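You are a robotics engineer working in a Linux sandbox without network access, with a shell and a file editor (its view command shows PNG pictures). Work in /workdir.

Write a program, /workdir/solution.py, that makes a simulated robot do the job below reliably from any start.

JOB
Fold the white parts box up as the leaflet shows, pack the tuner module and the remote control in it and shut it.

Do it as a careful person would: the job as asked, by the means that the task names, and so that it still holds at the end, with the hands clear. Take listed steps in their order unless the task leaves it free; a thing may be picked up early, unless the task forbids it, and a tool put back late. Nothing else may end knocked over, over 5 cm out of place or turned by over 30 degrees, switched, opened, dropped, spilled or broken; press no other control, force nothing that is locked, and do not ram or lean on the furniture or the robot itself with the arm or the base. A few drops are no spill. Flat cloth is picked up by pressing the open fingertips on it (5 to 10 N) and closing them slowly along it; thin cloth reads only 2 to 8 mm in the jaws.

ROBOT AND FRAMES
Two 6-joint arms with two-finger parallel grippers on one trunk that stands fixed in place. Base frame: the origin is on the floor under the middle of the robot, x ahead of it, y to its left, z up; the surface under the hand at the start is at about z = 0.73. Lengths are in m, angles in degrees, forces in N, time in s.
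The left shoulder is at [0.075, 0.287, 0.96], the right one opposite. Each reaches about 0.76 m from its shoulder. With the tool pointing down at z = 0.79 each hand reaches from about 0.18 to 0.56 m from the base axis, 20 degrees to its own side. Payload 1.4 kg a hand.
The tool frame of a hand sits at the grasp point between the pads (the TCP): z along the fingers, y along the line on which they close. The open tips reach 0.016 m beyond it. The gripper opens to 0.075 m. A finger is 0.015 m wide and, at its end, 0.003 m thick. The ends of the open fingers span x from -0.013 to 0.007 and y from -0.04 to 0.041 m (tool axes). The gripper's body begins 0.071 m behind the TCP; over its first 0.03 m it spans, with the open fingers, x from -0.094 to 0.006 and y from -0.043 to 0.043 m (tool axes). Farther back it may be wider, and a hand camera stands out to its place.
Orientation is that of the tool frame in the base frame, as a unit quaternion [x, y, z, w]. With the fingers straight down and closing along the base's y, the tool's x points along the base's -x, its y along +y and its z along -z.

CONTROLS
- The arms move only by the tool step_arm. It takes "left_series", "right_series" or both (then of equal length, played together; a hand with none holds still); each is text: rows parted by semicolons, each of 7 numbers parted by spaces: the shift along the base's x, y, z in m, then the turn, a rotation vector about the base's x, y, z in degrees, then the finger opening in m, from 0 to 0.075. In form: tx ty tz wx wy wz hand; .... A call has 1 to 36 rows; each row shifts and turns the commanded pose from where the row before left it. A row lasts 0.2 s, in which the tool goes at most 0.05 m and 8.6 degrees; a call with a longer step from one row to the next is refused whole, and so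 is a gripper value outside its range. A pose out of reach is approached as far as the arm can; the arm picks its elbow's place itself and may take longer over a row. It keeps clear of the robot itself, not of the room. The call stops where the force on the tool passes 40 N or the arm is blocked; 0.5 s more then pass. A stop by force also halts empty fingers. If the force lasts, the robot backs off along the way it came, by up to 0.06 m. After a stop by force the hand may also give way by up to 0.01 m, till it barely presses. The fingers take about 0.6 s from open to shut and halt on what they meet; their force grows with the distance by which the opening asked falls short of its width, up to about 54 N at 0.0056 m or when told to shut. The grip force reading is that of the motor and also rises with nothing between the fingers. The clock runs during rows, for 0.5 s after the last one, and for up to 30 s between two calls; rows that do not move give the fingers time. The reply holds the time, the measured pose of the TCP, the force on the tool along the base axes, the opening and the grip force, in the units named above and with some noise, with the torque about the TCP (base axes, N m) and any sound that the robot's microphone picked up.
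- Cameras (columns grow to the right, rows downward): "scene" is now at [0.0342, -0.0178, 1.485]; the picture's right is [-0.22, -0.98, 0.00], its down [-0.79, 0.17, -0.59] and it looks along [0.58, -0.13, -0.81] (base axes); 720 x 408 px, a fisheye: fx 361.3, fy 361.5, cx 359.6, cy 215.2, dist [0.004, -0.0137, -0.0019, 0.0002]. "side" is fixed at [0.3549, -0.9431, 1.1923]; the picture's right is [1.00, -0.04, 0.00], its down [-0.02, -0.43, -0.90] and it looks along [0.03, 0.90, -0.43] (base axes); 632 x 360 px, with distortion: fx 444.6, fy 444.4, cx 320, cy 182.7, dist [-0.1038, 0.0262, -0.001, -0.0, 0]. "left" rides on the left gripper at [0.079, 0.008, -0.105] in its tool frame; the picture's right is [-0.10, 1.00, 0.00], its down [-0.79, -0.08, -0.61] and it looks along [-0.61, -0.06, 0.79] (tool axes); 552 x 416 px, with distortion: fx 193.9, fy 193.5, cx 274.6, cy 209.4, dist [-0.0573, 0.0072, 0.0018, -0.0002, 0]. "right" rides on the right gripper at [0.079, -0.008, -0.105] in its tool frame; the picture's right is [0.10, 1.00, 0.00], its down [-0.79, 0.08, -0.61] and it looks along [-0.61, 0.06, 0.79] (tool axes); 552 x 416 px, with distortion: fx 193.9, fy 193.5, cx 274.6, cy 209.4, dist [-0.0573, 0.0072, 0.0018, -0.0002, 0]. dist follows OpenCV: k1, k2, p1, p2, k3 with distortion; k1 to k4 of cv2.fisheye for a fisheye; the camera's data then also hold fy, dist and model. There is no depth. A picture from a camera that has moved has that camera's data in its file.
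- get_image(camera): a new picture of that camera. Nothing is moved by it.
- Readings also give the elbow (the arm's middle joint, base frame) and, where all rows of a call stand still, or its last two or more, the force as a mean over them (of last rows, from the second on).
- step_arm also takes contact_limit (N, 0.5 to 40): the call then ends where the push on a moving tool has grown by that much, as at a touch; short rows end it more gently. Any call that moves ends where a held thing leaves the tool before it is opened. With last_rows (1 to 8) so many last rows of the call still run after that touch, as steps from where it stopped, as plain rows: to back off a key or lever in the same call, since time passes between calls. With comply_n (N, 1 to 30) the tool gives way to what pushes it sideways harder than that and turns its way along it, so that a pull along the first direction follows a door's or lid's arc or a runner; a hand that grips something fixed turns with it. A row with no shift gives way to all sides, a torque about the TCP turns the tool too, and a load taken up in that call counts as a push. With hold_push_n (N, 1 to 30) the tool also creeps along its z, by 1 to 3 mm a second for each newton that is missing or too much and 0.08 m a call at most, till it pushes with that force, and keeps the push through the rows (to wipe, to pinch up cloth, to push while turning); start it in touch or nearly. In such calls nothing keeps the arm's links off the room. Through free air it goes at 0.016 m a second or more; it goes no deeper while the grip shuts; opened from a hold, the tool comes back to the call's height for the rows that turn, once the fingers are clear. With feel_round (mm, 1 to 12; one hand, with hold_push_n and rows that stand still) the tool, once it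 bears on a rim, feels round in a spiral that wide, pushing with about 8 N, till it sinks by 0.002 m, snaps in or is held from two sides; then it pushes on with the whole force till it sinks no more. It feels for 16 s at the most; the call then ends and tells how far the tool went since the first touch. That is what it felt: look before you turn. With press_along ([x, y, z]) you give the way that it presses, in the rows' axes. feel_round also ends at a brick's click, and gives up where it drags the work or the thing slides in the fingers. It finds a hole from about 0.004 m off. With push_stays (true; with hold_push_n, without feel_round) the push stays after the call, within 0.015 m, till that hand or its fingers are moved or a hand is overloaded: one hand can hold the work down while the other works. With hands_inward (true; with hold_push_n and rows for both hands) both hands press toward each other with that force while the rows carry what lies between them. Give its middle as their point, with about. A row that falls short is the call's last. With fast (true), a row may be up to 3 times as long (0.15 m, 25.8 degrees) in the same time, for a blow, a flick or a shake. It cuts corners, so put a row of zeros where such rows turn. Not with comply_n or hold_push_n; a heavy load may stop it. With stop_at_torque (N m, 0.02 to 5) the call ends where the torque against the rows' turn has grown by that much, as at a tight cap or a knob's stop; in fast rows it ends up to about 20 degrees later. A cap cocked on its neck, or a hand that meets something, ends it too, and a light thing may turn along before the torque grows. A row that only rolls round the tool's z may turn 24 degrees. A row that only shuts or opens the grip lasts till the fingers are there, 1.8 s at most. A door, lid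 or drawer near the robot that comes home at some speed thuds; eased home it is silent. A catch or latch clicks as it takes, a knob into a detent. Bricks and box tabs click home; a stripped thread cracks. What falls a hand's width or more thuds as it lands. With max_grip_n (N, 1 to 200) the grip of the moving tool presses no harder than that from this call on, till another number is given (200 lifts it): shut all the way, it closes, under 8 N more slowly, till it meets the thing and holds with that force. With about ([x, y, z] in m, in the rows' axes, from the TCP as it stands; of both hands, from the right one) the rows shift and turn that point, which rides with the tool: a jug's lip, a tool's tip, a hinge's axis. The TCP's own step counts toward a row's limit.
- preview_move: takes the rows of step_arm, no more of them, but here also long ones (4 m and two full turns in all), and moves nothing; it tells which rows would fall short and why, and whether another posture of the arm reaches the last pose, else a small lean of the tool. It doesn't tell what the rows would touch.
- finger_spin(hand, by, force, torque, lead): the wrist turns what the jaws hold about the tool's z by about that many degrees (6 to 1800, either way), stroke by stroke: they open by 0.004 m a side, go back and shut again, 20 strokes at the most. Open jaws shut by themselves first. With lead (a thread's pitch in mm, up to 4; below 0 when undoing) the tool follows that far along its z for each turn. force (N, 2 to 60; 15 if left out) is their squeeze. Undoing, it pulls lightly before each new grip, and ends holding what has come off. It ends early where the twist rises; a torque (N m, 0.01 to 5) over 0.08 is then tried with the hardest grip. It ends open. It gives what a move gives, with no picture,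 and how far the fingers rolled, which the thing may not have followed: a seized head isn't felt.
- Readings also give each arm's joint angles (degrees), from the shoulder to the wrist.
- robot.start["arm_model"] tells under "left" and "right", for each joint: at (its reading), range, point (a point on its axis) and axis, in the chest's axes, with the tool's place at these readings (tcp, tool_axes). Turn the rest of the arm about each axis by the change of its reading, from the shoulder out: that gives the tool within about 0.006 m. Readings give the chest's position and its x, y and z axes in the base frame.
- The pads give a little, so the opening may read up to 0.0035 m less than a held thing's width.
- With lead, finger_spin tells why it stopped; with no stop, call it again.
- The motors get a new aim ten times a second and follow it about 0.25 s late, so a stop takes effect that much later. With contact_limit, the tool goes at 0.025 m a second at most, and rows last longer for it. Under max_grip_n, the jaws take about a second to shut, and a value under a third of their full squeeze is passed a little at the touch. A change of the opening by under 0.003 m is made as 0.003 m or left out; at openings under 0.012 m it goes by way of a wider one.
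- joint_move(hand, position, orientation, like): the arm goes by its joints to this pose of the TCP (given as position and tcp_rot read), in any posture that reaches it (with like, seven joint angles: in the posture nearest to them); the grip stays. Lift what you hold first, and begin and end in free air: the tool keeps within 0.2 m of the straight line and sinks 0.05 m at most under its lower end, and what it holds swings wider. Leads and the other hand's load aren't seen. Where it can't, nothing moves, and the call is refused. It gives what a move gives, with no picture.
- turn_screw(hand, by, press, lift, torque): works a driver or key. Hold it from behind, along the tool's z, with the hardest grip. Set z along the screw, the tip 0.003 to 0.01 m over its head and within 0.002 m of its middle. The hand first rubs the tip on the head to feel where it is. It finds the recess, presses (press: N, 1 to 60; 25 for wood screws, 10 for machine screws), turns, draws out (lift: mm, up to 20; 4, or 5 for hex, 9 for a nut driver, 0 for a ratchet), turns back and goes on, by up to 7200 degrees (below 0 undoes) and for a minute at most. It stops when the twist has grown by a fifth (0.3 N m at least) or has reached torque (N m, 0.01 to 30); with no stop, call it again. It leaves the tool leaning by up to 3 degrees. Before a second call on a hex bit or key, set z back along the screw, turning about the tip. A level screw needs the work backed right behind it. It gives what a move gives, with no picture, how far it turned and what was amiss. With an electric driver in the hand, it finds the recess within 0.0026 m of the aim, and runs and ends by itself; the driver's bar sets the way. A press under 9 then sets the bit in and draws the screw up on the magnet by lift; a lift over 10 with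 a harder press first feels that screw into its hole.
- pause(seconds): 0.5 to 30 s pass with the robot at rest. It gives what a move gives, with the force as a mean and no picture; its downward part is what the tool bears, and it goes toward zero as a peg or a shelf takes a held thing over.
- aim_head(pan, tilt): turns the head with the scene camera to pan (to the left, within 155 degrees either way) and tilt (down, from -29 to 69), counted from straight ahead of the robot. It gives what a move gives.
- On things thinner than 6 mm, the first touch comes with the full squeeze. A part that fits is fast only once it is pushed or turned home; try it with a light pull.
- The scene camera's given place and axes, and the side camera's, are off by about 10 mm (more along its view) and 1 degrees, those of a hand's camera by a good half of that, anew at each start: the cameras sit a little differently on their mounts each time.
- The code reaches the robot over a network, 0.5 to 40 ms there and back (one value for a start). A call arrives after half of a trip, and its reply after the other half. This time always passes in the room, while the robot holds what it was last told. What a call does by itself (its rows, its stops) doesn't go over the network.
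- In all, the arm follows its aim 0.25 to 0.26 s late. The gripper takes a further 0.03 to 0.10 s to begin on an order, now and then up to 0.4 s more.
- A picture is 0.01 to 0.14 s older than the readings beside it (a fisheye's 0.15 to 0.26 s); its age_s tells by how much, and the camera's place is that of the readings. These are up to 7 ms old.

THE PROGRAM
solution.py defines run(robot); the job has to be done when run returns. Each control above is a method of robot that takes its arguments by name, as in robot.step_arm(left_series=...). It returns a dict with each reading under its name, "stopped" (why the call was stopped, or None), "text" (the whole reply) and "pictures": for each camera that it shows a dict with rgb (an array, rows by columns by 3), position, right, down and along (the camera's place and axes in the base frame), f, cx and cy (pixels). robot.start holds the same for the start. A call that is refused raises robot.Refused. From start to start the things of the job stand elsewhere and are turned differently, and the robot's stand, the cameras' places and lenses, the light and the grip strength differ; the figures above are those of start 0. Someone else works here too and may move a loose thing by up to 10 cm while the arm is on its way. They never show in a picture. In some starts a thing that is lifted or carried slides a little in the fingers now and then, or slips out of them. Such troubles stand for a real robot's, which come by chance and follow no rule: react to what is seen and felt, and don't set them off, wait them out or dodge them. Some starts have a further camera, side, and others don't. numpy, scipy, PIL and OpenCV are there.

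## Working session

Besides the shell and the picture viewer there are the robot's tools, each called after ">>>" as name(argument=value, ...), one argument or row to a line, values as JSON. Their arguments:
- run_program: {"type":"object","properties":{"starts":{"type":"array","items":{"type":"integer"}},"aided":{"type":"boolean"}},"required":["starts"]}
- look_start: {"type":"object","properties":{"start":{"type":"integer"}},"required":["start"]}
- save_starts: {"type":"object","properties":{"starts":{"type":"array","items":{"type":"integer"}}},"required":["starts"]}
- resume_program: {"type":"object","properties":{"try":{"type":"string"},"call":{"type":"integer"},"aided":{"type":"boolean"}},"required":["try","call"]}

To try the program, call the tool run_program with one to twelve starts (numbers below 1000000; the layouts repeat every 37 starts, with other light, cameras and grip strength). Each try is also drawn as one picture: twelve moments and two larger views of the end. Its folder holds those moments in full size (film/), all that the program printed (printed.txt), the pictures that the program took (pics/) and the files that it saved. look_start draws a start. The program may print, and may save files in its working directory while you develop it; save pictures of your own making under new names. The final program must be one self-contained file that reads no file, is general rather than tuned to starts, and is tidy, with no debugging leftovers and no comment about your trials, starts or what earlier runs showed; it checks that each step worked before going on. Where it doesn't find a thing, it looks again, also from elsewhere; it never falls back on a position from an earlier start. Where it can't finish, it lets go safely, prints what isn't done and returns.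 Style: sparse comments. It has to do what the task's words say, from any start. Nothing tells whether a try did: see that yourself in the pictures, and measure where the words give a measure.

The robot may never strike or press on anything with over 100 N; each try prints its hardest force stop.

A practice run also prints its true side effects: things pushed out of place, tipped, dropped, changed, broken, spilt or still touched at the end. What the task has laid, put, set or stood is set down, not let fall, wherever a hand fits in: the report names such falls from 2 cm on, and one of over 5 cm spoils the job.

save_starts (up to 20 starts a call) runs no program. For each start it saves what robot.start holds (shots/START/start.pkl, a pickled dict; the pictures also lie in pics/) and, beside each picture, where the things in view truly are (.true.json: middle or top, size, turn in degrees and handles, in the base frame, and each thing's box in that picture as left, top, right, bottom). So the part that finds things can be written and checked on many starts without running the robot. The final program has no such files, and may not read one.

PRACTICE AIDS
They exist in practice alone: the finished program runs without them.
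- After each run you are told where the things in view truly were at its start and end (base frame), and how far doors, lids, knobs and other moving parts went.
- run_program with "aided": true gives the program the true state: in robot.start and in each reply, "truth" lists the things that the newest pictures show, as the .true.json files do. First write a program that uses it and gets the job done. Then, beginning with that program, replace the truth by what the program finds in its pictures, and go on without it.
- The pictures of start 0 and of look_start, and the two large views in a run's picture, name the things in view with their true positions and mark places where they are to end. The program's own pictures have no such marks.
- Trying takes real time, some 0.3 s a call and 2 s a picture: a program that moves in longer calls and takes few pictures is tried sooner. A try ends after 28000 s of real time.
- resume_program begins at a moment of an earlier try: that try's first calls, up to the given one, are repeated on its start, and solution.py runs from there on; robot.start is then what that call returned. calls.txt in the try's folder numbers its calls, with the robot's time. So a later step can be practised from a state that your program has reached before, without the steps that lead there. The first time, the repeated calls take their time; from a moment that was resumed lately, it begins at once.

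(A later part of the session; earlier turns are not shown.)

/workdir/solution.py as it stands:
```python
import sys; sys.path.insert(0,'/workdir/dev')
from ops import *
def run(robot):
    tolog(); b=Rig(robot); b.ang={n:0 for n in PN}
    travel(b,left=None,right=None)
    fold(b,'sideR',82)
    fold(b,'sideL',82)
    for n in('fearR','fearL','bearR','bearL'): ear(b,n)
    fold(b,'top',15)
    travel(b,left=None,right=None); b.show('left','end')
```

```bash
cd /workdir; cat src/b_box.py; cat src/c_see.py; cat tools/build.py; cat /tmp/t1.py
```

```text
# ---------------------------------------------------------------- the box

CARD = 3.0


def cut_blank():
    """For each panel: its parent, a point on its crease, the crease's axis and its outline when flat."""
    panels = {}

    def add(name, parent, pivot, axis, corners):
        c = np.array(corners, float)
        if np.sum(c[:, 0] * np.roll(c[:, 1], -1) - c[:, 1] * np.roll(c[:, 0], -1)) < 0:
            c = c[::-1]
        panels[name] = (parent, vec(*pivot, CARD / 2), axis, c)

    def both(half):
        return half + [(-x, y) for x, y in half[::-1]]

    add('base', None, (0, 0), X, both([(96.5, -71.5), (96.5, 71.5)]))
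    add('front', 'base', (0, -71.5), -X, both([(96.5, -129.6), (96.5, -71.5)]))
    add('top', 'front', (0, -129.6), -X, both([(94, -136.4), (94, -129.6)]))
    add('inner', 'top', (0, -136.4), -X,
        both([(37, -193), (37, -195.7), (68, -195.7), (68, -193), (91.1, -193), (94, -136.4)]))
    add('back', 'base', (0, 71.5), X, both([(96.5, 71.5), (96.5, 129.7)]))
    add('lid', 'back', (0, 129.7), X, both([(92, 129.7), (92, 262.6)]))
    add('flap', 'lid', (0, 262.6), X, both([(87.6, 262.6), (75.6, 312.2)]))
    ear = np.array([(99.2, 68.3), (152.8, 68.3), (152.8, 108), (142.6, 128.4), (99.2, 128.4)])
    wing = np.array([(92, 134.3), (106, 140.1), (116.4, 148.8), (130, 167.2), (142.1, 190.9), (142.1, 236.4),
                     (92, 256.4)])
    side = np.array([(96.5, -68.3), (154.7, -68.3), (154.7, 68.3), (96.5, 68.3)])
    for s, tag in ((1, 'right '), (-1, 'left ')):
        add(tag + 'side', 'base', (s * 96.5, 0), -Y * s, side * (s, 1))
        add(tag + 'front ear', tag + 'side', (s * 126, -68.3), -X, ear * (s, -1))
        add(tag + 'back ear', tag + 'side', (s * 126, 68.3), X, ear * (s, 1))
        add(tag + 'wing', 'lid', (s * 92, 213), -Y * s, wing * (s, 1))
    return panels


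PANELS = cut_blank()
NAMES = list(PANELS)


def family(name):
    """A panel and all that hang on it."""
    found = [name]
    for child, (parent, *_) in PANELS.items():
        if parent in found:
            found.append(child)
    return found


def within(corners, points):
    (x0, y0), (x1, y1) = corners.T[:, :, None], np.roll(corners, -1, 0).T[:, :, None]
    x, y = points[:, 0], points[:, 1]
    return (((y0 > y) != (y1 > y)) & (x < x0 + (x1 - x0) * (y - y0) / (y1 - y0 + 1e-9))).sum(0) % 2 == 1


def sample_blank():
    rim, fill = [], []
    grid = np.array(list(itertools.product(range(-160, 161, 10), range(-200, 320, 10))), float)
    for k, (*_, corners) in enumerate(PANELS.values()):
        fill += [(*p, CARD / 2, k) for p in grid[within(corners, grid)]]
        for a, b in zip(corners, np.roll(corners, -1, 0)):
            count = round(norm(b - a) / 6)
            out = np.cross((*(b - a), 0), Z) / norm(b - a)
            rim += [(*(a + (b - a) * (i + 0.5) / count), CARD / 2, *out, k) for i in range(count)]
    rim = np.array(rim)
    cut = ~np.any([within(panel[3], rim[:, :3] + rim[:, 3:6]) for panel in PANELS.values()], 0)
    fill = np.r_[fill, rim[:, [0, 1, 2, 6]]]
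    return rim[:, :3], rim[:, 3:6], rim[:, 6].astype(int), cut, fill[:, :3], fill[:, 3].astype(int)


RIM, RIM_OUT, RIM_PANEL, RIM_CUT, FILL, FILL_PANEL = sample_blank()
HANGS = np.array([[child in family(name) for name in NAMES[1:]] for child in NAMES])


class Shape:
    """The box at some place in the base frame, with its creases at some angles."""

    def __init__(self, x, y, yaw, angles):
        self.origin, self.yaw, self.axes, self.angles = vec(x, y, TABLE), yaw, rot(Z * yaw), dict(angles)
        R, t = [self.axes], [self.origin]
        for name in NAMES[1:]:
            parent, pivot, axis, _ = PANELS[name]
            k, turn = NAMES.index(parent), rot(axis * angles.get(name, 0.0))
            R.append(R[k] @ turn)
            t.append(R[k] @ (pivot - turn @ pivot) + t[k])
        self.R, self.t = np.array(R), np.array(t)

    def folded(self, angles):
        return Shape(*self.origin[:2], self.yaw, {**self.angles, **angles})

    def point(self, x, y, z=0.0):
        return self.origin + self.axes @ (x, y, z)

    def way(self, x, y, z=0.0):
        return self.axes @ (x, y, z)

    def on(self, panel, points):
        return np.einsum('...ij,...j->...i', self.R[panel], points) + self.t[panel]

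    def cloud(self, without=()):
        keep = ~np.isin(FILL_PANEL, [NAMES.index(name) for name in without])
        return self.on(FILL_PANEL[keep], FILL[keep])

    def standing(self, without=()):
        points = self.cloud(without)
        return points[points[:, 2] > TABLE + 6]

    def hits(self, eye, rays):
        """For each panel and ray, how far the ray goes to meet it."""
        far = np.full((len(NAMES), len(rays)), np.inf)
        for k, name in enumerate(NAMES):
            e, d = (eye - self.t[k]) @ self.R[k], rays @ self.R[k]
            t = (CARD / 2 - e[2]) / (d[:, 2] + 1e-12)
            hit = (t > 0) & within(PANELS[name][3], e + d * t[:, None])
            far[k, hit] = t[hit]
        return far


# ---------------------------------------------------------------- seeing

class Camera:
    def __init__(self, picture):
        self.rgb = np.asarray(picture['rgb'])
        self.smooth = cv2.GaussianBlur(self.rgb.astype(np.float32), (0, 0), 0.7)
        self.p = vec(*picture['position']) * 1000
        self.R = self.square([picture[k] for k in ('right', 'down', 'along')])
        self.f, self.centre = vec(picture['f'], picture.get('fy', picture['f'])), vec(picture['cx'], picture['cy'])
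        self.k = vec(*picture.get('dist', [0] * 5))
        self.fisheye = picture.get('model') == 'fisheye'

    @staticmethod
    def square(axes):
        u, _, v = np.linalg.svd(np.array(axes, float).T)
        return u @ v

    def placed(self, p, R):
        cam = copy.copy(self)
        cam.p, cam.R = p, R
        return cam

    def shifted(self, x):
        return self.placed(self.p + self.R @ x[:3], self.R @ rot(x[3:]))

    def project(self, points):
        x, y, z = np.moveaxis((points - self.p) @ self.R, -1, 0)
        k = self.k
        if self.fisheye:
            r = np.hypot(x, y) + 1e-9
            t = np.arctan2(r, z)
            scale = t * np.polyval([*k[3::-1], 1], t * t) / r
            u, v = x * scale, y * scale
        else:
            z = np.maximum(z, 0.1)
            x, y = x / z, y / z
            r = np.minimum(x * x + y * y, 5.0)
            scale = 1 + r * (k[0] + r * (k[1] + r * k[4]))
            u = x * scale + 2 * k[2] * x * y + k[3] * (r + 2 * x * x)
            v = y * scale + k[2] * (r + 2 * y * y) + 2 * k[3] * x * y
        return np.stack([u, v], -1) * self.f + self.centre

    def sees(self, points, border=4):
        size = np.array(self.rgb.shape[1::-1])
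        view, at = points - self.p, self.project(points)
        ahead = view @ self.R[:, 2] > 0.35 * norm(view, axis=-1)
        return ahead & (at > border).all(-1) & (at < size - 1 - border).all(-1)

    def across(self, points, along):
        """Where edges lie in the picture, the normals there, and their pixels per mm."""
        at = self.project(points)
        t = self.project(points + along) - at
        size = norm(t, axis=-1) + 1e-9
        return at, t[:, ::-1] * (-1, 1) / size[:, None], size


def sample(image, at):
    return map_coordinates(image, [at[..., 1], at[..., 0]], order=1, mode='nearest')


def peak(slopes, scores, steps):
    i = np.clip(scores.argmax(1), 1, slopes.shape[1] - 2)
    rows = np.arange(len(i))
    a, b, c = slopes[rows, i - 1], slopes[rows, i], slopes[rows, i + 1]
    return scores[rows, i], steps[i] + 0.5 * np.clip(0.5 * (a - c) / np.minimum(a - 2 * b + c, -1e-6), -1, 1)


def hidden(eye, rays, far, balls):
    centres = balls[:, :3] - eye
    along = rays @ centres.T
    return ((dot(centres, centres) - along ** 2 < balls[:, 3] ** 2) & (along > 0) & (along < far[:, None])).any(1)


def fit_mount(picture, hand):
    """The pose of a hand's camera in its tool frame, from the edges of the open fingers."""
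    s = 1 if hand == 'left' else -1
    axes = [(-0.0975 * s, 0.9952, 0), (-0.787, -0.077 * s, -0.6121), (-0.6092, -0.0598 * s, 0.7908)]
    first = Camera(picture).placed(vec(79.4, s * 7.8, -104.9), Camera.square(axes))
    corners = np.array([(7.14, 18.78, -42), (6.15, 7.48, -12.32), (6.15, 2.74, 14.46), (6.15, 0, 14.46),
                        (-6.12, 0, 14.46), (-34.49, 0.78, -20)]) + Y * OPEN / 2
    spread = (np.linspace(0.1, 0.9, 12), np.linspace(0.15, 0.85, 10), [0.5] * 3, (0.35, 0.5, 0.65),
              np.linspace(0.1, 0.9, 12))
    edges = [((a + (b - a) * t) * (1, side, 1), side * (b - a) * (1, side, 1) / 100)
             for side in (1, -1) for a, b, ts in zip(corners, corners[1:], spread) for t in ts]
    points, along = map(np.array, zip(*edges))
    grey = first.smooth.mean(2)
    soft = np.log(cv2.GaussianBlur(grey, (0, 0), 1.2) + 5)
    normals = first.across(points, along)[1]
    lateral = np.arange(-18, 18.1, 1.5)
    shifts = np.array(list(itertools.product(lateral, lateral, np.arange(-27, 27.1, 3))))
    at = first.project(points - (shifts @ first.R.T)[:, None])
    scores = np.clip(sample(soft, at + 2.5 * normals) - sample(soft, at - 2.5 * normals), -0.3, 0.6).mean(1)
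    x, sigma = np.r_[shifts[scores.argmax()], ZERO], np.repeat((6, 0.55), 3)
    for reach in (3, 2, 2):
        at, normals, _ = first.shifted(x).across(points, along)
        steps = np.arange(-reach - 1, reach + 1.01, 0.5)
        profile = sample(grey, at[:, None] + normals[:, None] * steps[:, None])
        slopes = profile[:, 2:] - profile[:, :-2]
        strength, offset = peak(slopes, slopes, steps[1:-1])
        seen, ok = at + normals * offset[:, None], strength > 6

        def misfit(x):
            return np.r_[dot(first.shifted(x).project(points) - seen, normals)[ok], x / sigma * 0.5]
        x = least_squares(misfit, x, loss='cauchy', f_scale=0.5, x_scale=sigma).x
    cam = first.shifted(x)
    return cam.p, cam.R


class Outline:
    """The edges of the white faces that a camera should see against something darker."""

    def __init__(self, cam, shape, balls):
        points, face = shape.on(RIM_PANEL, RIM), shape.R[RIM_PANEL, :, 2]
        out = np.einsum('nij,nj->ni', shape.R[RIM_PANEL], RIM_OUT)
        face = face * np.sign(dot(cam.p - points, face))[:, None]
        points = points + face * CARD / 2
        far = norm(points - cam.p, axis=1)
        rays = (points - cam.p) / far[:, None]
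        along = np.cross(face, out)
        beside = np.cross(rays, along)
        beside *= (np.sign(dot(beside, out)) / (norm(beside, axis=1) + 1e-9))[:, None]
        pixel = far / cam.f[0]
        i = np.flatnonzero(cam.sees(points) & (-dot(rays, face) * 40 > 5 * pixel) & (abs(dot(rays, along)) < 0.95))
        i = i[~hidden(cam.p, rays[i], far[i], balls)]
        probes = rays[i] + beside[i] * vec(-2.5, 1, 4)[:, None, None] / cam.f[0]
        hits = shape.hits(cam.p, probes.reshape(-1, 3)).reshape(len(NAMES), 3, -1)
        hits[RIM_PANEL[i], :, np.arange(len(i))] = np.inf
        inside, close, outside = hits.min(0)
        brown = RIM_CUT[i] & (-dot(rays[i], out[i]) * CARD > 1.5 * pixel[i])
        i = i[(np.minimum(inside, close) > far[i] - 3) & (brown | np.isinf(close) & np.isinf(outside))]
        self.points, self.panel, self.pixel = points[i], RIM_PANEL[i], pixel[i]
        self.at, normals, size = cam.across(self.points, along[i])
        self.normals = normals * np.sign(dot(normals, cam.project(self.points + beside[i]) - self.at))[:, None]
        self.weight = np.minimum(size * 6 / 5, 1)

    def contrast(self, blue, at, reach):
        step = self.normals * np.reshape(reach, (-1, 1))
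        return np.clip((sample(blue, at - step) - sample(blue, at + step)) / 0.5, -0.5, 1)

    def measure(self, cam, reach):
        """How far out from each place the picture goes from white to brown, and whether it does."""
        steps = np.arange(-reach - 3, reach + 3.01, 0.5)
        at = self.at[:, None] + self.normals[:, None] * steps[:, None]
        red, blue = sample(cam.smooth[..., 0], at), sample(cam.smooth[..., 2], at)
        warmth = (red - blue) / (red + blue + 10)
        slopes = (blue[:, :-2] - blue[:, 2:])[:, 5:-5]
        step = (warmth[:, 9:-3] - warmth[:, 1:-11] > 0.05) & (blue[:, 1:-11] > 1.25 * blue[:, 9:-3])
        strength, offset = peak(slopes, np.where(step, slopes, 0), steps[6:-6])
        return offset + 0.28, (strength > 4) & (abs(offset) < reach)


SLOTS = {'left': slice(0, 6), 'right': slice(6, 12), 'scene': slice(12, 18), 'box': slice(18, 21)}
CREASES = slice(21, None)
DRIFT = vec(0.2, 0.2, 0.25, 0.45, 0.35, 0.35)


class Belief:
    """A Kalman filter over the errors of the joint readings and of the scene camera, the box's place
    and the angles of its creases."""

    def __init__(self, mounts):
        self.mounts = mounts
        sigma = np.r_[[1, 1.5, 2, 2.5, 2, 2] * 2, 8, 8, 15, 1, 1, 1, 100, 100, 90, [0.3] * (len(NAMES) - 1)]
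        self.x, self.P = np.zeros(len(sigma)), np.diag(sigma ** 2)
        self.x[SLOTS['box']] = 420, 60, 180

    def shape(self, x=None):
        x = self.x if x is None else x
        return Shape(*x[SLOTS['box']], dict(zip(NAMES[1:], x[CREASES])))

    def doubt(self, slot, sigma):
        i = np.arange(len(self.x))[slot]
        self.P[i, i] += np.square(sigma)

    def expect(self, name, angle, sigma):
        i = CREASES.start + NAMES.index(name) - 1
        self.P[i], self.P[:, i] = 0, 0
        self.x[i], self.P[i, i] = angle, sigma ** 2

    def camera(self, name, cam, q, x=None):
        error = (self.x if x is None else x)[SLOTS[name]]
        if name == 'scene':
            return cam.shifted(error)
        (p, R), (place, turn) = forward(name, q + error), self.mounts[name]
        return cam.placed(p + R @ place, R @ turn)

    def search(self, cam, balls, x, span, turn, step):
        """The best place of the box on a grid about its supposed one."""
        shape = self.shape(x)
        edge = Outline(cam, shape, balls)
        blue = np.log(cv2.GaussianBlur(cam.smooth[..., 2], (0, 0), 1) + 8)
        line = np.arange(-(span // step), span // step + 1) * step
        shifts = np.array(list(itertools.product(line, line, [0])))
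        normals, best = edge.normals, (-np.inf, None)
        for yaw in np.arange(-(turn // (step * 0.4)), turn // (step * 0.4) + 1) * step * 0.4:
            points = (edge.points - shape.origin) @ rot(Z * yaw).T + shape.origin
            if turn > 20:
                edge.normals = normals @ rot(Z * yaw)[:2, :2]
            reach = np.clip(0.9 * step / edge.pixel, 2, 12)
            scores = edge.contrast(blue, cam.project(points + shifts[:, None]), reach) @ edge.weight
            scores = scores / (edge.weight.sum() + 1) - 0.03 * (norm(shifts, axis=1) / span) ** 2
            if scores.max() > best[0]:
                best = scores.max(), (*shifts[scores.argmax(), :2], yaw)
        x[SLOTS['box']] += best[1]

    def scan(self, cam, balls, x, i):
        """The best angle of one crease."""
        blue = np.log(cam.smooth[..., 2] + 8)
        mean, sigma = self.x[i], self.P[i, i] ** 0.5
        angles, scores = np.arange(max(mean - 3 * sigma, 0), min(mean + 3 * sigma, 125), 2.5), []
        for x[i] in angles:
            edge = Outline(cam, self.shape(x), balls)
            reach = np.clip(1.6 / edge.pixel, 1.5, 3)
            scores.append((edge.contrast(blue, edge.at, reach) - 0.4) @ edge.weight - 0.5 * ((x[i] - mean) / sigma) ** 2)
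        x[i] = angles[np.argmax(scores)]

    def slopes(self, name, cam, q, x, edge):
        shape = self.shape(x)
        pull = np.stack([dot(cam.project(edge.points + d * 0.1) - edge.at, edge.normals) for d in (X, Y, Z)], 1) * 10

        def turning(centres, axes):
            return np.radians(dot(np.cross(axes, edge.points[:, None] - centres), pull[:, None]))
        J = np.zeros((len(pull), len(x)))
        J[:, SLOTS['box']] = np.c_[pull[:, :2], turning(shape.origin[None], Z[None])]
        pivots, axes = (np.array([PANELS[n][k] for n in NAMES[1:]]) for k in (1, 2))
        panels = np.arange(1, len(NAMES))
        J[:, CREASES] = turning(shape.on(panels, pivots), np.einsum('nij,nj->ni', shape.R[1:], axes)) * HANGS[edge.panel]
        if name == 'scene':
            J[:, SLOTS[name]] = -np.c_[pull @ cam.R, turning(cam.p[None], cam.R.T)]
        else:
            J[:, SLOTS[name]] = -turning(*chain(name, q + x[SLOTS[name]])[:2])
        return J

    def refine(self, name, raw, q, balls, x, reaches):
        prior = np.linalg.inv(self.P)
        for reach in reaches:
            cam = self.camera(name, raw, q, x)
            edge = Outline(cam, self.shape(x), balls)
            offset, found = edge.measure(cam, reach)
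            J, dx = self.slopes(name, cam, q, x, edge), np.zeros(len(x))
            for _ in range(5):
                misfit = offset - J @ dx
                w = found * edge.weight / (1 + (misfit / max(0.6, reach / 4)) ** 2) / 1.5 ** 2
                information = prior + J.T * w @ J
                dx = np.linalg.solve(information, J.T @ (w * offset) + prior @ (self.x - x))
            x = x + dx
        good = edge.weight[found & (abs(misfit) < 1.2)].sum()
        return good / (edge.weight.sum() + 15), x, np.linalg.inv(information)

    def update(self, name, raw, q, balls, grids=((15, 4, 3),), wide=False):
        """Takes in a picture, unless the box doesn't fit it. Returns the share of its edges that were found."""
        if name in HANDS:
            self.doubt(SLOTS[name], DRIFT)
        self.doubt(CREASES, np.where(self.x[CREASES] > 5, 0.7, 0.05))
        x, cam = self.x.copy(), self.camera(name, raw, q)
        loose = [i for i in range(CREASES.start, len(x)) if self.P[i, i] > 6 ** 2]
        tries = [self.refine(name, raw, q, balls, x, (30, 20, 12, 6, 3, 2) if wide else (8, 5, 3, 2))]
        for grid in grids:
            self.search(cam, balls, x, *grid)
        tries.append(self.refine(name, raw, q, balls, x, (14, 8, 5, 3, 2) if wide else (5, 3, 2)))
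        share, x, P = max(tries, key=lambda t: t[0])
        if loose:
            for i in loose:
                self.scan(self.camera(name, raw, q, x), balls, x, i)
            share, x, P = self.refine(name, raw, q, balls, x, (4, 3, 2))
        if share > 0.45:
            self.x, self.P = x, P
        return share
import sys,glob,re
# build.py [experiment.py] : debug build; build.py final : strips the lines marked #D
src=''.join(open(f).read() for f in sorted(glob.glob('/workdir/src/[a-y]_*.py')))
if sys.argv[1:]==['final']:
    open('/workdir/solution.py','w').write(''.join(l for l in src.splitlines(True) if not l.rstrip().endswith('#D')))
else:
    dbg=open('/workdir/src/z_debug.py').read() if glob.glob('/workdir/src/z_debug.py') else ''
    open('/workdir/dev/lib.py','w').write(src+dbg)
    if sys.argv[1:]!=['lib']: open('/workdir/solution.py','w').write(src+dbg+''.join(open(f).read() for f in sys.argv[1:]))
import sys,glob,pickle,time; sys.path.insert(0,'/workdir/dev')
import lib as L, kin, numpy as np, core
np.set_printoptions(precision=1,suppress=True,linewidth=200)
q=np.array([20,30,90,20,70,-40.])
for h in L.HANDS:
    print(abs(L.forward(h,q)[0]-kin.fk(h,q)[0]*1000).max(),abs(L.inverse(h,*L.forward(h,q))-q).max(),abs(L.arm_balls(h,q,50)-kin.spheres(h,q,.05)*1000).max(),abs(L.jacobian(h,q)[:3]-kin.jac(h,q)[:3]*1000).max())
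d=pickle.load(open('/workdir/shots/7/start.pkl','rb'))
M={h:L.fit_mount(d['pictures'][h],h) for h in L.HANDS}; print(M['left'][0],core.mountfit(d['pictures']['left'],'left',.075)[0].p*1000)
B=L.Belief(M); B.x[18:21]=395,10,174; B.P[18:21,18:21]=np.diag([100,100,4.])
N={'sideR':'right side','sideL':'left side','fearR':'right front ear'}; last={}; seen=set()
for f in sorted(glob.glob('/workdir/runs/028_start7/p_*.pkl')):
    p=pickle.load(open(f,'rb')); h=p['cam']; Q={k:p['arm'][k].q for k in L.HANDS}
    if '120_' in f: continue
    for k,n in N.items():
        if abs(p['ang'].get(k,0)-last.get(k,0))>1.5: B.expect(n,p['ang'][k]+10,20); last[k]=p['ang'][k]
    B.doubt(L.SLOTS['box'],[5,5,1.5])
    balls=np.concatenate([np.delete(L.arm_balls(k,Q[k]+B.x[L.SLOTS[k]],p['arm'][k].width*1000),np.s_[L.BARE:len(L.HAND)] if k==h else [],0)*[1,1,1,1.15] for k in L.HANDS])
    t=time.time(); sh=B.update(h,L.Camera(p['pic']),Q[h],balls,wide=h not in seen); seen.add(h); a=B.shape().angles
    print(f[-13:-4],'%.2f'%sh,'%.1fs'%(time.time()-t),'box',B.x[18:21]-[*p['cen'][:2]*1000,p['yaw']],'off',B.x[L.SLOTS[h]],' '.join('%.0f/%.0f'%(a[n],p['ang'].get(k,0)) for k,n in N.items()))
```

```bash
cd /workdir; cat dev/core.py; cat dev/plan.py; cat dev/ops.py; cat dev/off.py; cat solution.py; cat tools/log.sh tools/crop.py
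```

```text
from see import *
import sys,os
KP=np.array([80,80,80,10,10,10.])*np.pi/180
FRIC=np.array([0.27,0.78,0.5,0.33,0.43,0.42])
Z3=np.zeros(3)
def ori(cam,lean=0,tilt=0):
    """camera side toward azimuth cam; the hand's top leans toward azimuth lean by tilt"""
    return rm(Rz(lean)@[0,tilt,0])@Rz(cam+180)@DOWN
def tolog(): sys.stdout=open('log.txt','w',buffering=1)
class Way:
    def __init__(s,p,R,tip=Z3,F=Z3,g=None,M=Z3): s.p,s.R,s.tip,s.F,s.g,s.M=np.array(p,float),R,np.array(tip,float),np.array(F,float),g,np.array(M,float)
    def but(s,**kw): return Way(**{**s.__dict__,**kw})
    def at(s,tip): d=s.R@(np.array(tip)-s.tip); return s.but(p=s.p+d,tip=tip,M=s.M-np.cross(d,s.F))
def line(a,b,v=0.03,w=6,n=None):
    a=a.at(b.tip); d=rv(b.R@a.R.T)
    n=n or int(max(1,np.ceil(np.linalg.norm(b.p-a.p)/v),np.ceil(np.linalg.norm(d)/w),np.ceil(np.linalg.norm(b.F-a.F)/3)))
    return [b.but(p=a.p+(b.p-a.p)*k/n,R=rm(d*k/n)@a.R,F=a.F+(b.F-a.F)*k/n,M=a.M+(b.M-a.M)*k/n) for k in range(1,n+1)]
class Arm:
    def __init__(s,h,r):
        s.h=h; s.off=np.zeros(6); s.read(r); s.cmd=(s.p,s.R); s.g=0.075; s.way=s.here()
    def read(s,r):
        s.p=np.array(r[s.h+'_position']); s.R=Rot.from_quat(r[s.h+'_tcp_rot']).as_matrix(); s.q=ik(s.h,s.p,s.R); s.width=r[s.h+'_grip_width']
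    def here(s,tip=Z3): return Way(*fk(s.h,s.q+s.off),g=s.g).at(tip)
    def joints(s,w):
        q=ik(s.h,w.p-w.R@w.tip,w.R); return None if q is None else q-s.off
    def body(s): return spheres(s.h,s.q+s.off,s.width)
    def lag(s): return ik(s.h,*s.cmd)-s.q
    def force(s,tip=Z3):
        J=jac(s.h,s.q,tip)[:3]; W=1/(FRIC*KP+0.03)
        return np.linalg.lstsq(np.r_[J.T*W[:,None],np.eye(3)/20],np.r_[KP*s.lag()*W,Z3],rcond=None)[0]
    def plan(s,ways):
        q=s.q; sg=np.clip(s.lag()/FRIC,-1,1); out=[]; g=s.g
        for w in ways:
            q1=s.joints(w)
            if q1 is None or min((q1-LO).min(),(HI-q1).min())<0: raise ValueError(f'unreachable {s.h} {w.p} {q1}')
            sg=np.clip(sg+(q1-q)/0.1,-1,1); q=q1; g=g if w.g is None else w.g
            qc=q+FRIC*sg
            if w.F.any() or w.M.any(): qc=qc+jac(s.h,q,w.tip).T@np.r_[w.F,w.M]/KP
            out.append((*fk(s.h,np.clip(qc,LO+0.5,HI-0.5)),g))
        return out
class Rig:
    def __init__(s,robot,state=None):
        s.robot=robot; s.r=robot.start; s.truth=s.r.get('truth'); s.n=0; s.ang={}; s.calls=0
        if state:
            s.__dict__.update(pickle.load(open('/workdir/runs/%s/st/%d.pkl'%state,'rb')))
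            for a in s.arm.values(): a.read(s.r)
        else:
            s.arm={h:Arm(h,s.r) for h in H}
            for h in H:
                c=mountfit(robot.start['pictures'][h],h,0.075)[0]; s.arm[h].mount=(c.p,c.R)
            s.sync()
    def save(s):
        os.makedirs('st',exist_ok=True); pickle.dump({k:v for k,v in s.__dict__.items() if k not in('robot','r','truth')},open('st/%d.pkl'%s.calls,'wb'))
    def took(s,r):
        s.calls+=1; s.truth=r.get('truth',s.truth); s.ang.update({NAMES[t['name'][16:]]:t['now'] for t in s.truth or [] if 'now' in t and t['name'][16:] in NAMES})
        if 'left_position' in r:
            s.r=r
            for a in s.arm.values(): a.read(r)
        extra=[l[:160] for l in r['text'].split('\n') if not l.startswith(('left_','right_','time','chest','head','left joints','right joints','stops so far')) and 'left_position' in r]
        if extra: print('   >>',extra)
    def play(s,paths,**kw):
        n=max(map(len,paths.values())); P={h:s.arm[h].plan(list(w)+[w[-1]]*(n-len(w))) for h,w in paths.items()}
        rows={h:[] for h in P}; last={h:s.arm[h].cmd for h in P}
        for k in range(n):
            d={h:(P[h][k][0]-last[h][0],rv(P[h][k][1]@last[h][1].T)) for h in P}
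            m=int(max(max(np.linalg.norm(a)/0.048,np.linalg.norm(b)/8.4) for a,b in d.values()))+1
            for h in P:
                rows[h]+=[('%.6f %.6f %.6f %.4f %.4f %.4f %.5f'%(*d[h][0]/m,*d[h][1]/m,P[h][k][2]))]*m; last[h]=P[h][k][:2]
        ok=True
        for i in range(0,len(rows[h]),36):
            s.took(s.robot.step_arm(**{h+'_series':';'.join(rows[h][i:i+36]) for h in P},**kw))
            if s.r['stopped'] or 'out of reach' in s.r['text']: ok=False; break
        for h in P:
            a=s.arm[h]; a.g=P[h][-1][2]; a.cmd=last[h]; a.way=paths[h][-1]
            if not ok: a.cmd=(a.p,a.R); a.way=a.here(a.way.tip)
        s.save()
        return ok
    def go(s,v=0.03,w=6,n=None,kw={},**T):
        n=n or max(len(line(s.arm[h].way,t,v,w)) for h,t in T.items())
        return s.play({h:line(s.arm[h].way,t,n=n) for h,t in T.items()},**kw)
    def rest(s,h):
        """ties the command to the pose that the arm has, as rows only add to it"""
        a=s.arm[h]; p,R=a.p,a.R
        s.took(s.robot.joint_move(hand=h,position=list(p),orientation=list(Rot.from_matrix(R).as_quat()),like=s.r[h+'_joint angles'])); a.cmd=(p,R); s.save()
    def W(s,x,y,z=0): return s.cen+Rz(s.yaw)@np.array([x,y,z])/1000
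    def V(s,x,y,z=0): return Rz(s.yaw)@np.array([x,y,z],float)
    def pic(s,c):
        r=s.robot.get_image(camera=c); s.took(r); s.n+=1; pic=r['pictures'][c]
        pickle.dump(dict(pic=pic,cam=c,r={k:v for k,v in s.r.items() if k not in('pictures','truth')},truth=s.truth,ang=dict(s.ang),arm=s.arm,cen=s.cen,yaw=s.yaw),open('p_%03d_%s.pkl'%(s.calls,c),'wb'))
        return Cam(pic)
    def box(s):
        t=[t for t in s.truth if t['name']=='white parts box']
        return (np.array(t[0]['centre']),t[0]['yaw'],t[0]['tilt']) if t else None
    def sync(s):
        if s.box(): s.cen,s.yaw=np.array([*s.box()[0][:2],0.73]),s.box()[1]
    def tobox(s,S): return np.c_[(S[:,:3]-s.cen)@Rz(s.yaw),S[:,3]]
    def blockers(s,cam):
        S=[a.body() for a in s.arm.values()]
        return s.tobox(np.concatenate([np.delete(B,np.s_[len(HAND)-5:len(HAND)],0) if h==cam else B*[1,1,1,1.2] for h,B in zip(s.arm,S)]))
    def fix(s,h):
        a=s.arm[h]; c=s.pic(h); w=a.here(); mp,mR=a.mount; c.p=w.p+w.R@mp; c.R=w.R@mR
        c1,x,e,n=afit(tobox(c,s.cen,s.yaw),s.ang,s.blockers(h))
        Rt=Rz(s.yaw)@c1.R@mR.T; pt=s.cen+Rz(s.yaw)@c1.p-Rt@mp
        a.off=ik(h,pt,Rt)-a.q; a.way=a.here(a.way.tip)
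        if (np.abs(e)<0.7).sum()<0.5*n or np.linalg.norm(pt-w.p)>0.006: print('fix',h[0],(np.abs(e)<0.7).sum(),'of',n,'moved',((pt-w.p)*1000).round(1),'off',a.off.round(1))
    def show(s,h,tag=''):
        a=s.arm[h]; t=a.way.tip; w=a.here(t); B=Rz(s.yaw); f=lambda v,d=1:' '.join('%.*f'%(d,x) for x in v)
        bx=np.r_[(s.box()[0]-s.cen)@B*1000,(s.box()[1]-s.yaw+180)%360-180,s.box()[2]] if s.box() else np.zeros(5)
        print(s.calls,tag,h[0],'tip',f((w.p-s.cen)@B*1000),'| err',f((w.p-a.way.p)@B*1000),'| F',f(a.force(t)@B),'| g %.1f'%(a.width*1000),'|',' '.join('%s %.0f'%(k,v) for k,v in s.ang.items() if abs(v)>0.5 and abs(v-getattr(s,'shown',{}).get(k,0))>=0.5),'| box',f(bx,0) if abs(bx).max()>2.5 else '')
        s.shown=dict(s.ang)
from core import *
import itertools
TIP=np.array([0,0,0.015]); TABLE=0.73
def az(v): return np.degrees(np.arctan2(v[1],v[0]))
def chest(S): return (np.hypot(np.maximum(S[:,0]-0.18,0),np.maximum(np.maximum(0.82-S[:,2],S[:,2]-0.89),0))-S[:,3]).min()
def sweep(a,ways,card=None):
    """room that an arm takes along these ways, and its least margin (1 = ample)"""
    out=[]; m=9; k=len(HAND)
    for w in ways:
        q=a.joints(w)
        if q is None: return None,-9
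        c=q+jac(a.h,q,w.tip).T@np.r_[w.F,w.M]/KP if w.F.any() else q
        m=min(m,min((np.minimum(q,c)-LO).min(),(HI-np.maximum(q,c)).min())/10,(min(q[2],c[2])-30)/20)
        if m<0: return None,m-1
        S=spheres(a.h,q+a.off,w.g); out.append(S); up=S[:k][HAND[:,2]<-0.03]
        m=min(m,chest(np.delete(S,np.s_[k:k+5],0))/0.02,((up[:,2]-up[:,3]).min()-TABLE-0.003)/0.01)
        if card is not None and len(card): m=min(m,(cdist(S[:k,:3],card).min(1)-HAND[:,3]).min()/0.012)
        if w.F.any():
            (p0,R0),(p1,R1)=fk(a.h,q),fk(a.h,c); S=np.delete(spheres(a.h,c,w.g),np.r_[k-5:k+5],0)-[0,0,0,0.008]; out.append(S)
            m=min(m,chest(S)/0.02,((0.15 if w is ways[0] else 0.22)-np.linalg.norm(p1-p0))/0.04)
    return np.concatenate(out),m
from scipy.spatial.distance import cdist
def gap(A,B): return (cdist(A[:,:3],B[:,:3])-A[:,3:]-B[:,3]).min()
def pair(As,Bs,cost=lambda a,b:0):
    """As, Bs: (key, room, margin, cost); the best two that keep apart"""
    val=lambda x:min(x[2],1)*3-x[3]; best=(-99,None,None,0)
    As=sorted([a for a in As if a[1] is not None],key=val,reverse=True); Bs=sorted([b for b in Bs if b[1] is not None],key=val,reverse=True)
    for a in As:
        for b in Bs:
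            if min(val(a)-b[3],val(b)-a[3])-cost(a[0],b[0])<=best[0]: continue
            m=min(a[2],b[2],gap(a[1],b[1])/0.025,1); v=3*m-a[3]-b[3]-cost(a[0],b[0])
            if v>best[0]: best=(v,a[0],b[0],m)
    return best
class Edge:
    def __init__(s,name,c,u,L,along,spots):
        s.name,s.c,s.u,s.L,s.along,s.spots=name,np.array([*c,1.5]),np.array([*u,0.]),L,along,spots; s.e=np.cross([0,0,1],s.u)
def grid(xs,ys): return [(x,y) for x in xs for y in ys]
EDGES={'front':Edge('front',(0,-71.5),(0,-1),121.5,(0,-20,20),grid((0,-45,45),(0,30))),
       'flap':Edge('flap',(0,262.6),(0,1),49.6,(0,-40,40),grid((0,-50,50),(155,180)))}
EDGES['top']=Edge('top',(0,-129.6),(0,-1),63.4,(0,-15,15),())
for s,n in((1,'R'),(-1,'L')):
    EDGES['side'+n]=Edge('side'+n,(96.5*s,0),(s,0),58.2,(0,-45,45),grid((-55*s,-20*s),(0,-50,50)))
    EDGES['wing'+n]=Edge('wing'+n,(92*s,213),(s,0),50.1,(0,-10,10),grid((-55*s,-20*s),(155,195,230)))
def edgeway(b,E,key,an,r,lean,g,push=0,lift=0,down=0):
    """the pusher's finger on a panel turned by an, r from its crease"""
    along,side,pitch=key; t=np.radians(an); up=np.array([0,0,1.]); d=E.u*np.cos(t)+up*np.sin(t); nrm=up*np.cos(t)-E.u*np.sin(t)
    cam=az(b.V(*E.e*side)); R=rm(b.V(*E.e)*lean)@ori(cam,cam,pitch)
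    tip=[0.006*np.sign(pitch),np.sign((R.T@b.V(*E.u))[1])*g/2,0.015] if g else [0,-0.0027*np.sign((R.T@b.V(*E.u))[1]),0.015]
    return Way(b.W(*(E.c+E.e*along+d*r-nrm*1.5)),R,tip,b.V(*(nrm*lift-d*push-up*down)),g)
def holdway(b,key,F=Z3):
    (x,y),lean,tilt,cam=key; return Way(b.W(x,y,3),ori(lean+cam,lean,tilt),TIP,F,0.0)
def holders(b,h,spots,card):
    s=1 if h=='left' else -1; out=[]
    for key in itertools.product(spots,s*np.array([50,90,130]),(10,25,40),(0,-45,45,-90,90)):
        out.append((key,*sweep(b.arm[h],[holdway(b,key,np.array([0,0,-18.]))],card),key[2]/100))
    return out
def card(b,ang,skip=()): return b.cen+cloud(ang,skip)@Rz(b.yaw).T
def family(name):
    f=[name]
    for n in PN:
        if PANELS[n][0] in f: f.append(n)
    return f
def pinchway(b,E,key,d,phi,g,N=0,M=0,z=3,ask=None):
    """one fingertip on the parent panel, d inside the crease; the hand leans inward by phi"""
    along,side,pitch=key; e=b.V(*E.e); cam=az(e*side); R=rm(-e*phi)@ori(cam,cam,pitch); s=np.sign((R.T@b.V(*E.u))[1])
    return Way(b.W(*((E.c+E.e*along-E.u*d)[:2]),z),R,[0.006*np.sign(pitch),-s*g/2000,0.015],[0,0,-N],g/1000 if ask is None else ask,-e*M)
from plan import *
PARK={h:ik(h,[0.30,s*0.34,0.94],DOWN) for h,s in zip(H,(1,-1))}
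def raised(h,q,dz):
    """the posture whose wrist is dz higher, as nearly as the joints allow"""
    q=q.copy(); a=q[1:4].sum()
    for k in range(4):
        w=lambda q:fk(h,q,full=True)[2][2]; rad=Rz(q[0]*(1 if h=='right' else -1))[:,0]
        J=np.array([(w(q+np.eye(6)[j]*0.01)-w(q))/0.01 for j in(1,2)]).T
        q[1:3]+=np.linalg.solve([rad@J,J[2]],[0,dz/4]); q[2]=max(q[2],25)
    q[3]=np.clip(a-q[1]-q[2],LO[3]+4,HI[3]-4); return q
def lowest(h,q): S=hand_spheres(*fk(h,q),0.075); return (S[:,2]-S[:,3]).min()
def route(h,q0,q1,z):
    """postures from q0 to q1: up, across with the hand above z, and down"""
    def above(q):
        for k in range(2): q=raised(h,q,max(z-lowest(h,q),0))
        return q
    a,c=above(q0),above(q1); n=int(np.abs(c-a).max()/3)+1
    return [q0+(a-q0)*t for t in np.linspace(0,1,8)[1:]]+[above(a+(c-a)*t) for t in np.linspace(0,1,n+1)[1:]]+[c+(q1-c)*t for t in np.linspace(0,1,8)[1:]]
def thin(ways,start,v=0.028,w=6):
    out=[start]
    for x,nxt in zip(ways,ways[1:]):
        if np.linalg.norm(nxt.p-out[-1].p)>v or np.linalg.norm(rv(nxt.R@out[-1].R.T))>w: out.append(x)
    return out[1:]+[ways[-1]]
def travel(b,z=0.09,**T):
    P={}
    for h,t in T.items():
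        a=b.arm[h]; t=Way(*fk(h,PARK[h]+a.off),g=0.075) if t is None else t
        if np.abs(a.joints(t)-a.q).max()<1.5 and t.g==a.g: continue
        Q=route(h,a.q+a.off,a.joints(t)+a.off,TABLE+z); P[h]=thin([Way(*fk(h,q),g=a.g if k<7 else t.g) for k,q in enumerate(Q)],a.here())[:-1]+[t]
    return b.play(P) if P else True
def other(h): return H[1-H.index(h)]
def aim(b,h,way,z=0.09):
    """comes to this pose in free air, corrected by the hand's camera"""
    travel(b,z,**{h:way}); b.rest(h); b.sync(); b.fix(h)
LEAN=45
def plan_pinch(b,E):
    best=(-99,); still=card(b,b.ang,family(E.name))
    for h in H:
        for key in itertools.product(E.along,(1,-1),(-25,-12,0,12,25)):
            w=lambda *x:pinchway(b,E,key,*x)
            S,m=sweep(b.arm[h],[w(12,-2.5,75,22,-0.3),w(12,25,60,19,0.25)]+[w(15,LEAN,60,19,0.25),w(45,LEAN,25,19,0.25)]*(E.name!='top'),still); v=min(m,1.3)-abs(key[2])/100-abs(key[0])/200+0.1*(b.__dict__.get('last')==h)
            if v>best[0]: best=(v,h,key,m)
    b.last=best[1]; return best[1:]
def gripfor(E,d,phi,th):
    """opening at which the outer finger holds the panel at th"""
    f,t=np.radians([phi,th])
    if th<90+phi: return d*np.cos(f)+E.L*np.cos(t-f)+1.5
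    return (d*np.sin(t)+3)/np.sin(t-f)
def pinch(b,h,E,key,d,th0,top,phi1=LEAN,P=16,N=22):
    a=b.arm[h]; w=lambda *x,**k:pinchway(b,E,key,*x,**k); hh=E.L*np.sin(np.radians(th0)); phi0,M0=(-2.5,-0.3) if th0<8 else (0,0)
    slope=lambda phi:np.degrees(np.arcsin(min((hh+d*np.sin(np.radians(phi)))/E.L,1)))
    span=lambda phi:gripfor(E,d,phi,phi+slope(phi)-1e-3)
    b.play({h:[w(d,phi0,75,z=z) for z in(5,3,2)]+[w(d,phi0,75,N=x,M=M0*x/N) for x in np.linspace(4,N,5)]})
    ph=np.linspace(phi0,phi1,int(np.ceil((phi1-phi0)/7))+1)[1:]; squeeze=slope(phi1)>50; end=gripfor(E,d,phi1,top) if squeeze else span(phi1)-9
    rows=[w(d,phi0,span(0),N=N,M=M0,ask=(span(0)-7)/1000)]*2+[w(d,p,max(span(p),end),N=N-3,M=0.25,ask=max(span(p)-9,end)/1000) for p in ph]
    if squeeze: rows+=[w(d,phi1,g,N=N-3,M=0.25,ask=max(g-7,end)/1000) for g in np.linspace(max(span(phi1),end),end,8)[1:]]
    rows+=[rows[-1]]; g=end if squeeze else end+5
    rows+=[w(d,phi1,min(g+x,75),N=n) for x,n in((8,15),(22,11),(40,7),(60,4))]+[w(d,phi1,75,z=6)]
    if not b.play({h:rows},max_grip_n=P):
        at=a.here(rows[0].tip*[1,a.width*1000/span(0),1]); b.play({h:[at.but(g=g/1000,tip=rows[0].tip*[1,g/span(0),1]) for g in np.linspace(a.width*1000+10,75,4)]})
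    b.show(h,'turn ask %.1f'%end); b.go(**{h:w(d,0,75,z=14)},w=7,kw=dict(max_grip_n=200))
    return top if squeeze else phi1+slope(phi1)
def fold(b,name,want):
    E=EDGES[name]; h,key,m=plan_pinch(b,E); print(name,h,key,round(m,2)); w=lambda *x,**k:pinchway(b,E,key,*x,**k)
    travel(b,**{other(h):None}); aim(b,h,w(12,-2.5,75,z=75)); top=0; k=b.__dict__.get('keep',0.62)
    for stage in range(7):
        th=b.ang[name]+(b.ang['inner'] if name=='top' else 0); d=min(69-E.L*np.cos(np.radians(th))-3*np.sin(np.radians(th)),E.L*0.9)
        if th>want-5 or top>=170: break
        top=min(want/k,90+LEAN+np.degrees(np.arcsin(d*np.cos(np.radians(LEAN))/E.L)),170)
        b.go(**{h:w(d,-2.5,75,z=14)}); b.rest(h); b.sync(); b.fix(h); b.go(**{h:w(d,-2.5,75,z=8)}); b.show(h,'hover')
        mx=pinch(b,h,E,key,d,th,top,LEAN if want>30 else 28); print('   from %.0f d %.0f top %.0f max %.0f set %.0f  ratio %.2f'%(th,d,top,mx,b.ang[name],b.ang[name]/mx))
        if mx>100: k=b.keep=np.clip(b.ang[name]/mx,0.48,0.7)
    b.go(**{h:w(d,0,75,z=75)})
def earway(b,name,key,th,z=24,out=0,g=75,push=0,r=42):
    """the finger nearer the box's middle on the ear at angle th"""
    s,t=(1 if name[-1]=='R' else -1),(1 if name[0]=='b' else -1); side,pitch,lean,twist=key; a=np.radians(th); cam=az(b.V(0,-t*side))
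    R=rm(b.V(0,s)*lean)@ori(cam+twist,az(b.V(0,t)),pitch); y=-np.sign((R.T@b.V(s,0))[1]); n=np.array([s*np.cos(a),t*np.sin(a),0])
    p=np.array([s*(98+out),t*68.3,z])+r*np.array([-s*np.sin(a),t*np.cos(a),0])+n*1.5
    return Way(b.W(*p),R,[0.006*side,y*(g/2000+0.003*(th<90)),0.015],b.V(*-n*push),g/1000)
def plan_two(b,hands,keys,ways,spots,still,swept,cost):
    best=(-99,)
    for hp in hands:
        P=[(key,*sweep(b.arm[hp],ways(key),still),cost(key)) for key in keys]
        if max(p[2] for p in P)<0: continue
        r=pair(P,holders(b,other(hp),spots,swept),lambda p,h:spots.index(h[0])*0.03)
        if r[0]>best[0]: best=(*r,hp)
    return best
def hold(b,h,key,N=18):
    w=holdway(b,key); aim(b,h,w.but(p=w.p+[0,0,0.06])); b.go(**{h:w.but(p=w.p+[0,0,0.006])})
    b.play({h:[w.but(p=w.p+[0,0,z]) for z in(0.002,0)]+[w.but(F=[0,0,-x]) for x in np.linspace(3,N,5)]}); return b.arm[h].way
def unhold(b,h):
    w=b.arm[h].way; b.play({h:line(w,w.but(F=Z3),n=4)+line(w.but(F=Z3),w.but(F=Z3,p=w.p+[0,0,0.05]),n=3)})
def plan_ear(b,name):
    s,t=(1 if name[-1]=='R' else -1),(1 if name[0]=='b' else -1); w=lambda *x,**k:earway(b,name,*x,**k)
    keys=list(itertools.product((1,),(-20,0,15,30),(-28,-14,0,12),(0,-20,20)))+list(itertools.product((-1,),(15,30),(-28,-14,0,12),(0,-20,20)))
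    cost=lambda k:abs(k[1]-(8 if k[0]>0 else 35))/60+0.4*(k[0]<0)+abs(k[2]-6)/50+abs(k[3])/50
    return plan_two(b,H,keys,lambda k:[w(k,0,out=15),w(k,90,push=2),w(k,160,g=20)],grid((0,),(-t*50,-t*100,-t*150)),card(b,b.ang,family('side'+name[-1])),card(b,b.ang),cost)
def ear(b,name,want=82):
    sn='side'+name[-1]; v,key,hk,m,h=plan_ear(b,name)
    print(name,h,key,hk,round(m,2)); a=b.arm[h]; w=lambda *x,**k:earway(b,name,key,*x,**k)
    travel(b,**{h:None}); hold(b,other(h),hk)
    out=58*np.cos(np.radians(b.ang[sn]))+10+35*np.tan(np.radians(max(10-key[2],0))); aim(b,h,w(0,z=85,out=out)); b.go(**{h:w(0,out=out)})
    top=min(want/b.keep,172); out=24*np.tan(np.radians(key[2]))
    b.play({h:[w(0,out=10,push=1)]+[w(th,push=2) for th in np.arange(0,46,15)]}); b.show(h,'45')
    b.play({h:[w(th,push=2) for th in np.arange(60,121,15)]}); b.show(h,'120')
    gap=lambda th:6+42*np.sin(np.radians(th))
    b.play({h:[w(th,out=out*f,g=gap(th)+8*(1-f),push=2*(1-f)) for th,f in zip(np.linspace(125,top,5),np.linspace(0.2,1,5))]+[w(top,out=out,g=gap(top))]*2},max_grip_n=12); b.show(h,'top %.0f'%top); b.pic(h)
    b.play({h:[w(th,out=out,g=g) for th,g in((top-15,gap(top)+15),(130,55),(110,65),(90,75),(70,75))]+[w(70,out=out,z=z) for z in(50,85)]},max_grip_n=200); b.show(h,'up')
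    travel(b,**{h:None}); unhold(b,other(h))
def onpanel(ang,name,x,y,z):
    R,t=frames(ang)[name]; return (R@np.array([x,y,z])/1000+t)*1000,R
def rollway(b,key,front,roll,r,lean,g=0,push=0,inward=0,z=0):
    """the leading finger on the inner wall's outer face, r from its crease"""
    along,side,pitch=key; p,P=onpanel({'front':front,'top':roll/2,'inner':roll/2},'inner',along,-136.4-r,-1.5); cam=az(b.V(side,0))
    R=rm(b.V(1,0)*lean)@ori(cam,cam,pitch); y=np.sign((R.T@b.V(0,1))[1])
    return Way(b.W(*p+[0,0,z]),R,[0.006*np.sign(pitch),y*(g/2000+0.0014),0.015],b.V(*(P[:,2]*push+[0,inward,0])),g/1000)
def plan_roll(b):
    w=lambda *x,**k:rollway(b,*x,**k); keys=list(itertools.product((0,-20,20),(1,-1),(-25,-12,0,12,25)))
    swept=np.concatenate([card(b,{**b.ang,'front':90,'top':x,'inner':x}) for x in(20,45)])
    return plan_two(b,H,keys,lambda k:[w(k,0,0,65,30,z=3),w(k,10,20,57,30,0,3,4),w(k,90,30,42,10,0,6),w(k,90,90,38,0,60,7),w(k,90,180,45,0,12)],grid((0,-40,40),(40,25,55)),card(b,b.ang,family('front')+['fearR','fearL']),swept,lambda k:abs(k[0])/100+abs(k[2])/60)
from plan import *
def offline(n):
    d=pickle.load(open(f'/workdir/shots/{n}/start.pkl','rb')); b=Rig.__new__(Rig); b.arm={h:Arm(h,d) for h in H}; b.ang={}
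    T={t['name']:t for c in('scene','side','left','right') if c in d['pictures'] for t in (lambda j:j if isinstance(j,list) else j.get('things',j))(json.load(open(f'/workdir/shots/{n}/pics/000_{c}.true.json')))}
    b.T=T; b.d=d; t=T['white parts box']; b.cen=np.array([*t['centre'][:2],0.73]); b.yaw=t['yaw']; return b
import sys; sys.path.insert(0,'/workdir/dev')
from ops import *
def run(robot):
    tolog(); b=Rig(robot); b.ang={n:0 for n in PN}
    travel(b,left=None,right=None)
    fold(b,'sideR',82)
    fold(b,'sideL',82)
    for n in('fearR','fearL','bearR','bearL'): ear(b,n)
    fold(b,'top',15)
    travel(b,left=None,right=None); b.show('left','end')
#!/bin/bash
d=$(ls -d /workdir/runs/* | tail -1); echo $d; cat $d/log.txt | cut -c1-${1:-220}
import sys,pickle,cv2,numpy as np; sys.path.insert(0,"/workdir/dev")
# crop.py cols scale x0 y0 x1 y1 files
cols=int(sys.argv[1]); sc=float(sys.argv[2]); x0,y0,x1,y1=map(int,sys.argv[3:7]); ims=[]
for f in sys.argv[7:]:
    im=pickle.load(open(f,'rb'))['pic']['rgb'][y0:y1,x0:x1,::-1]; im=cv2.resize(im,None,fx=sc,fy=sc,interpolation=cv2.INTER_CUBIC if sc>1 else cv2.INTER_AREA).copy()
    cv2.putText(im,f.split('/')[-1][2:-4],(5,16),0,0.5,(0,0,255),1); ims.append(im)
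h=max(i.shape[0] for i in ims); w=max(i.shape[1] for i in ims)
ims=[np.pad(i,((0,h-i.shape[0]),(0,w-i.shape[1]),(0,0))) for i in ims]
while len(ims)%cols: ims.append(ims[0]*0)
cv2.imwrite('/workdir/view/m.png',np.vstack([np.hstack(ims[i:i+cols]) for i in range(0,len(ims),cols)]))
```

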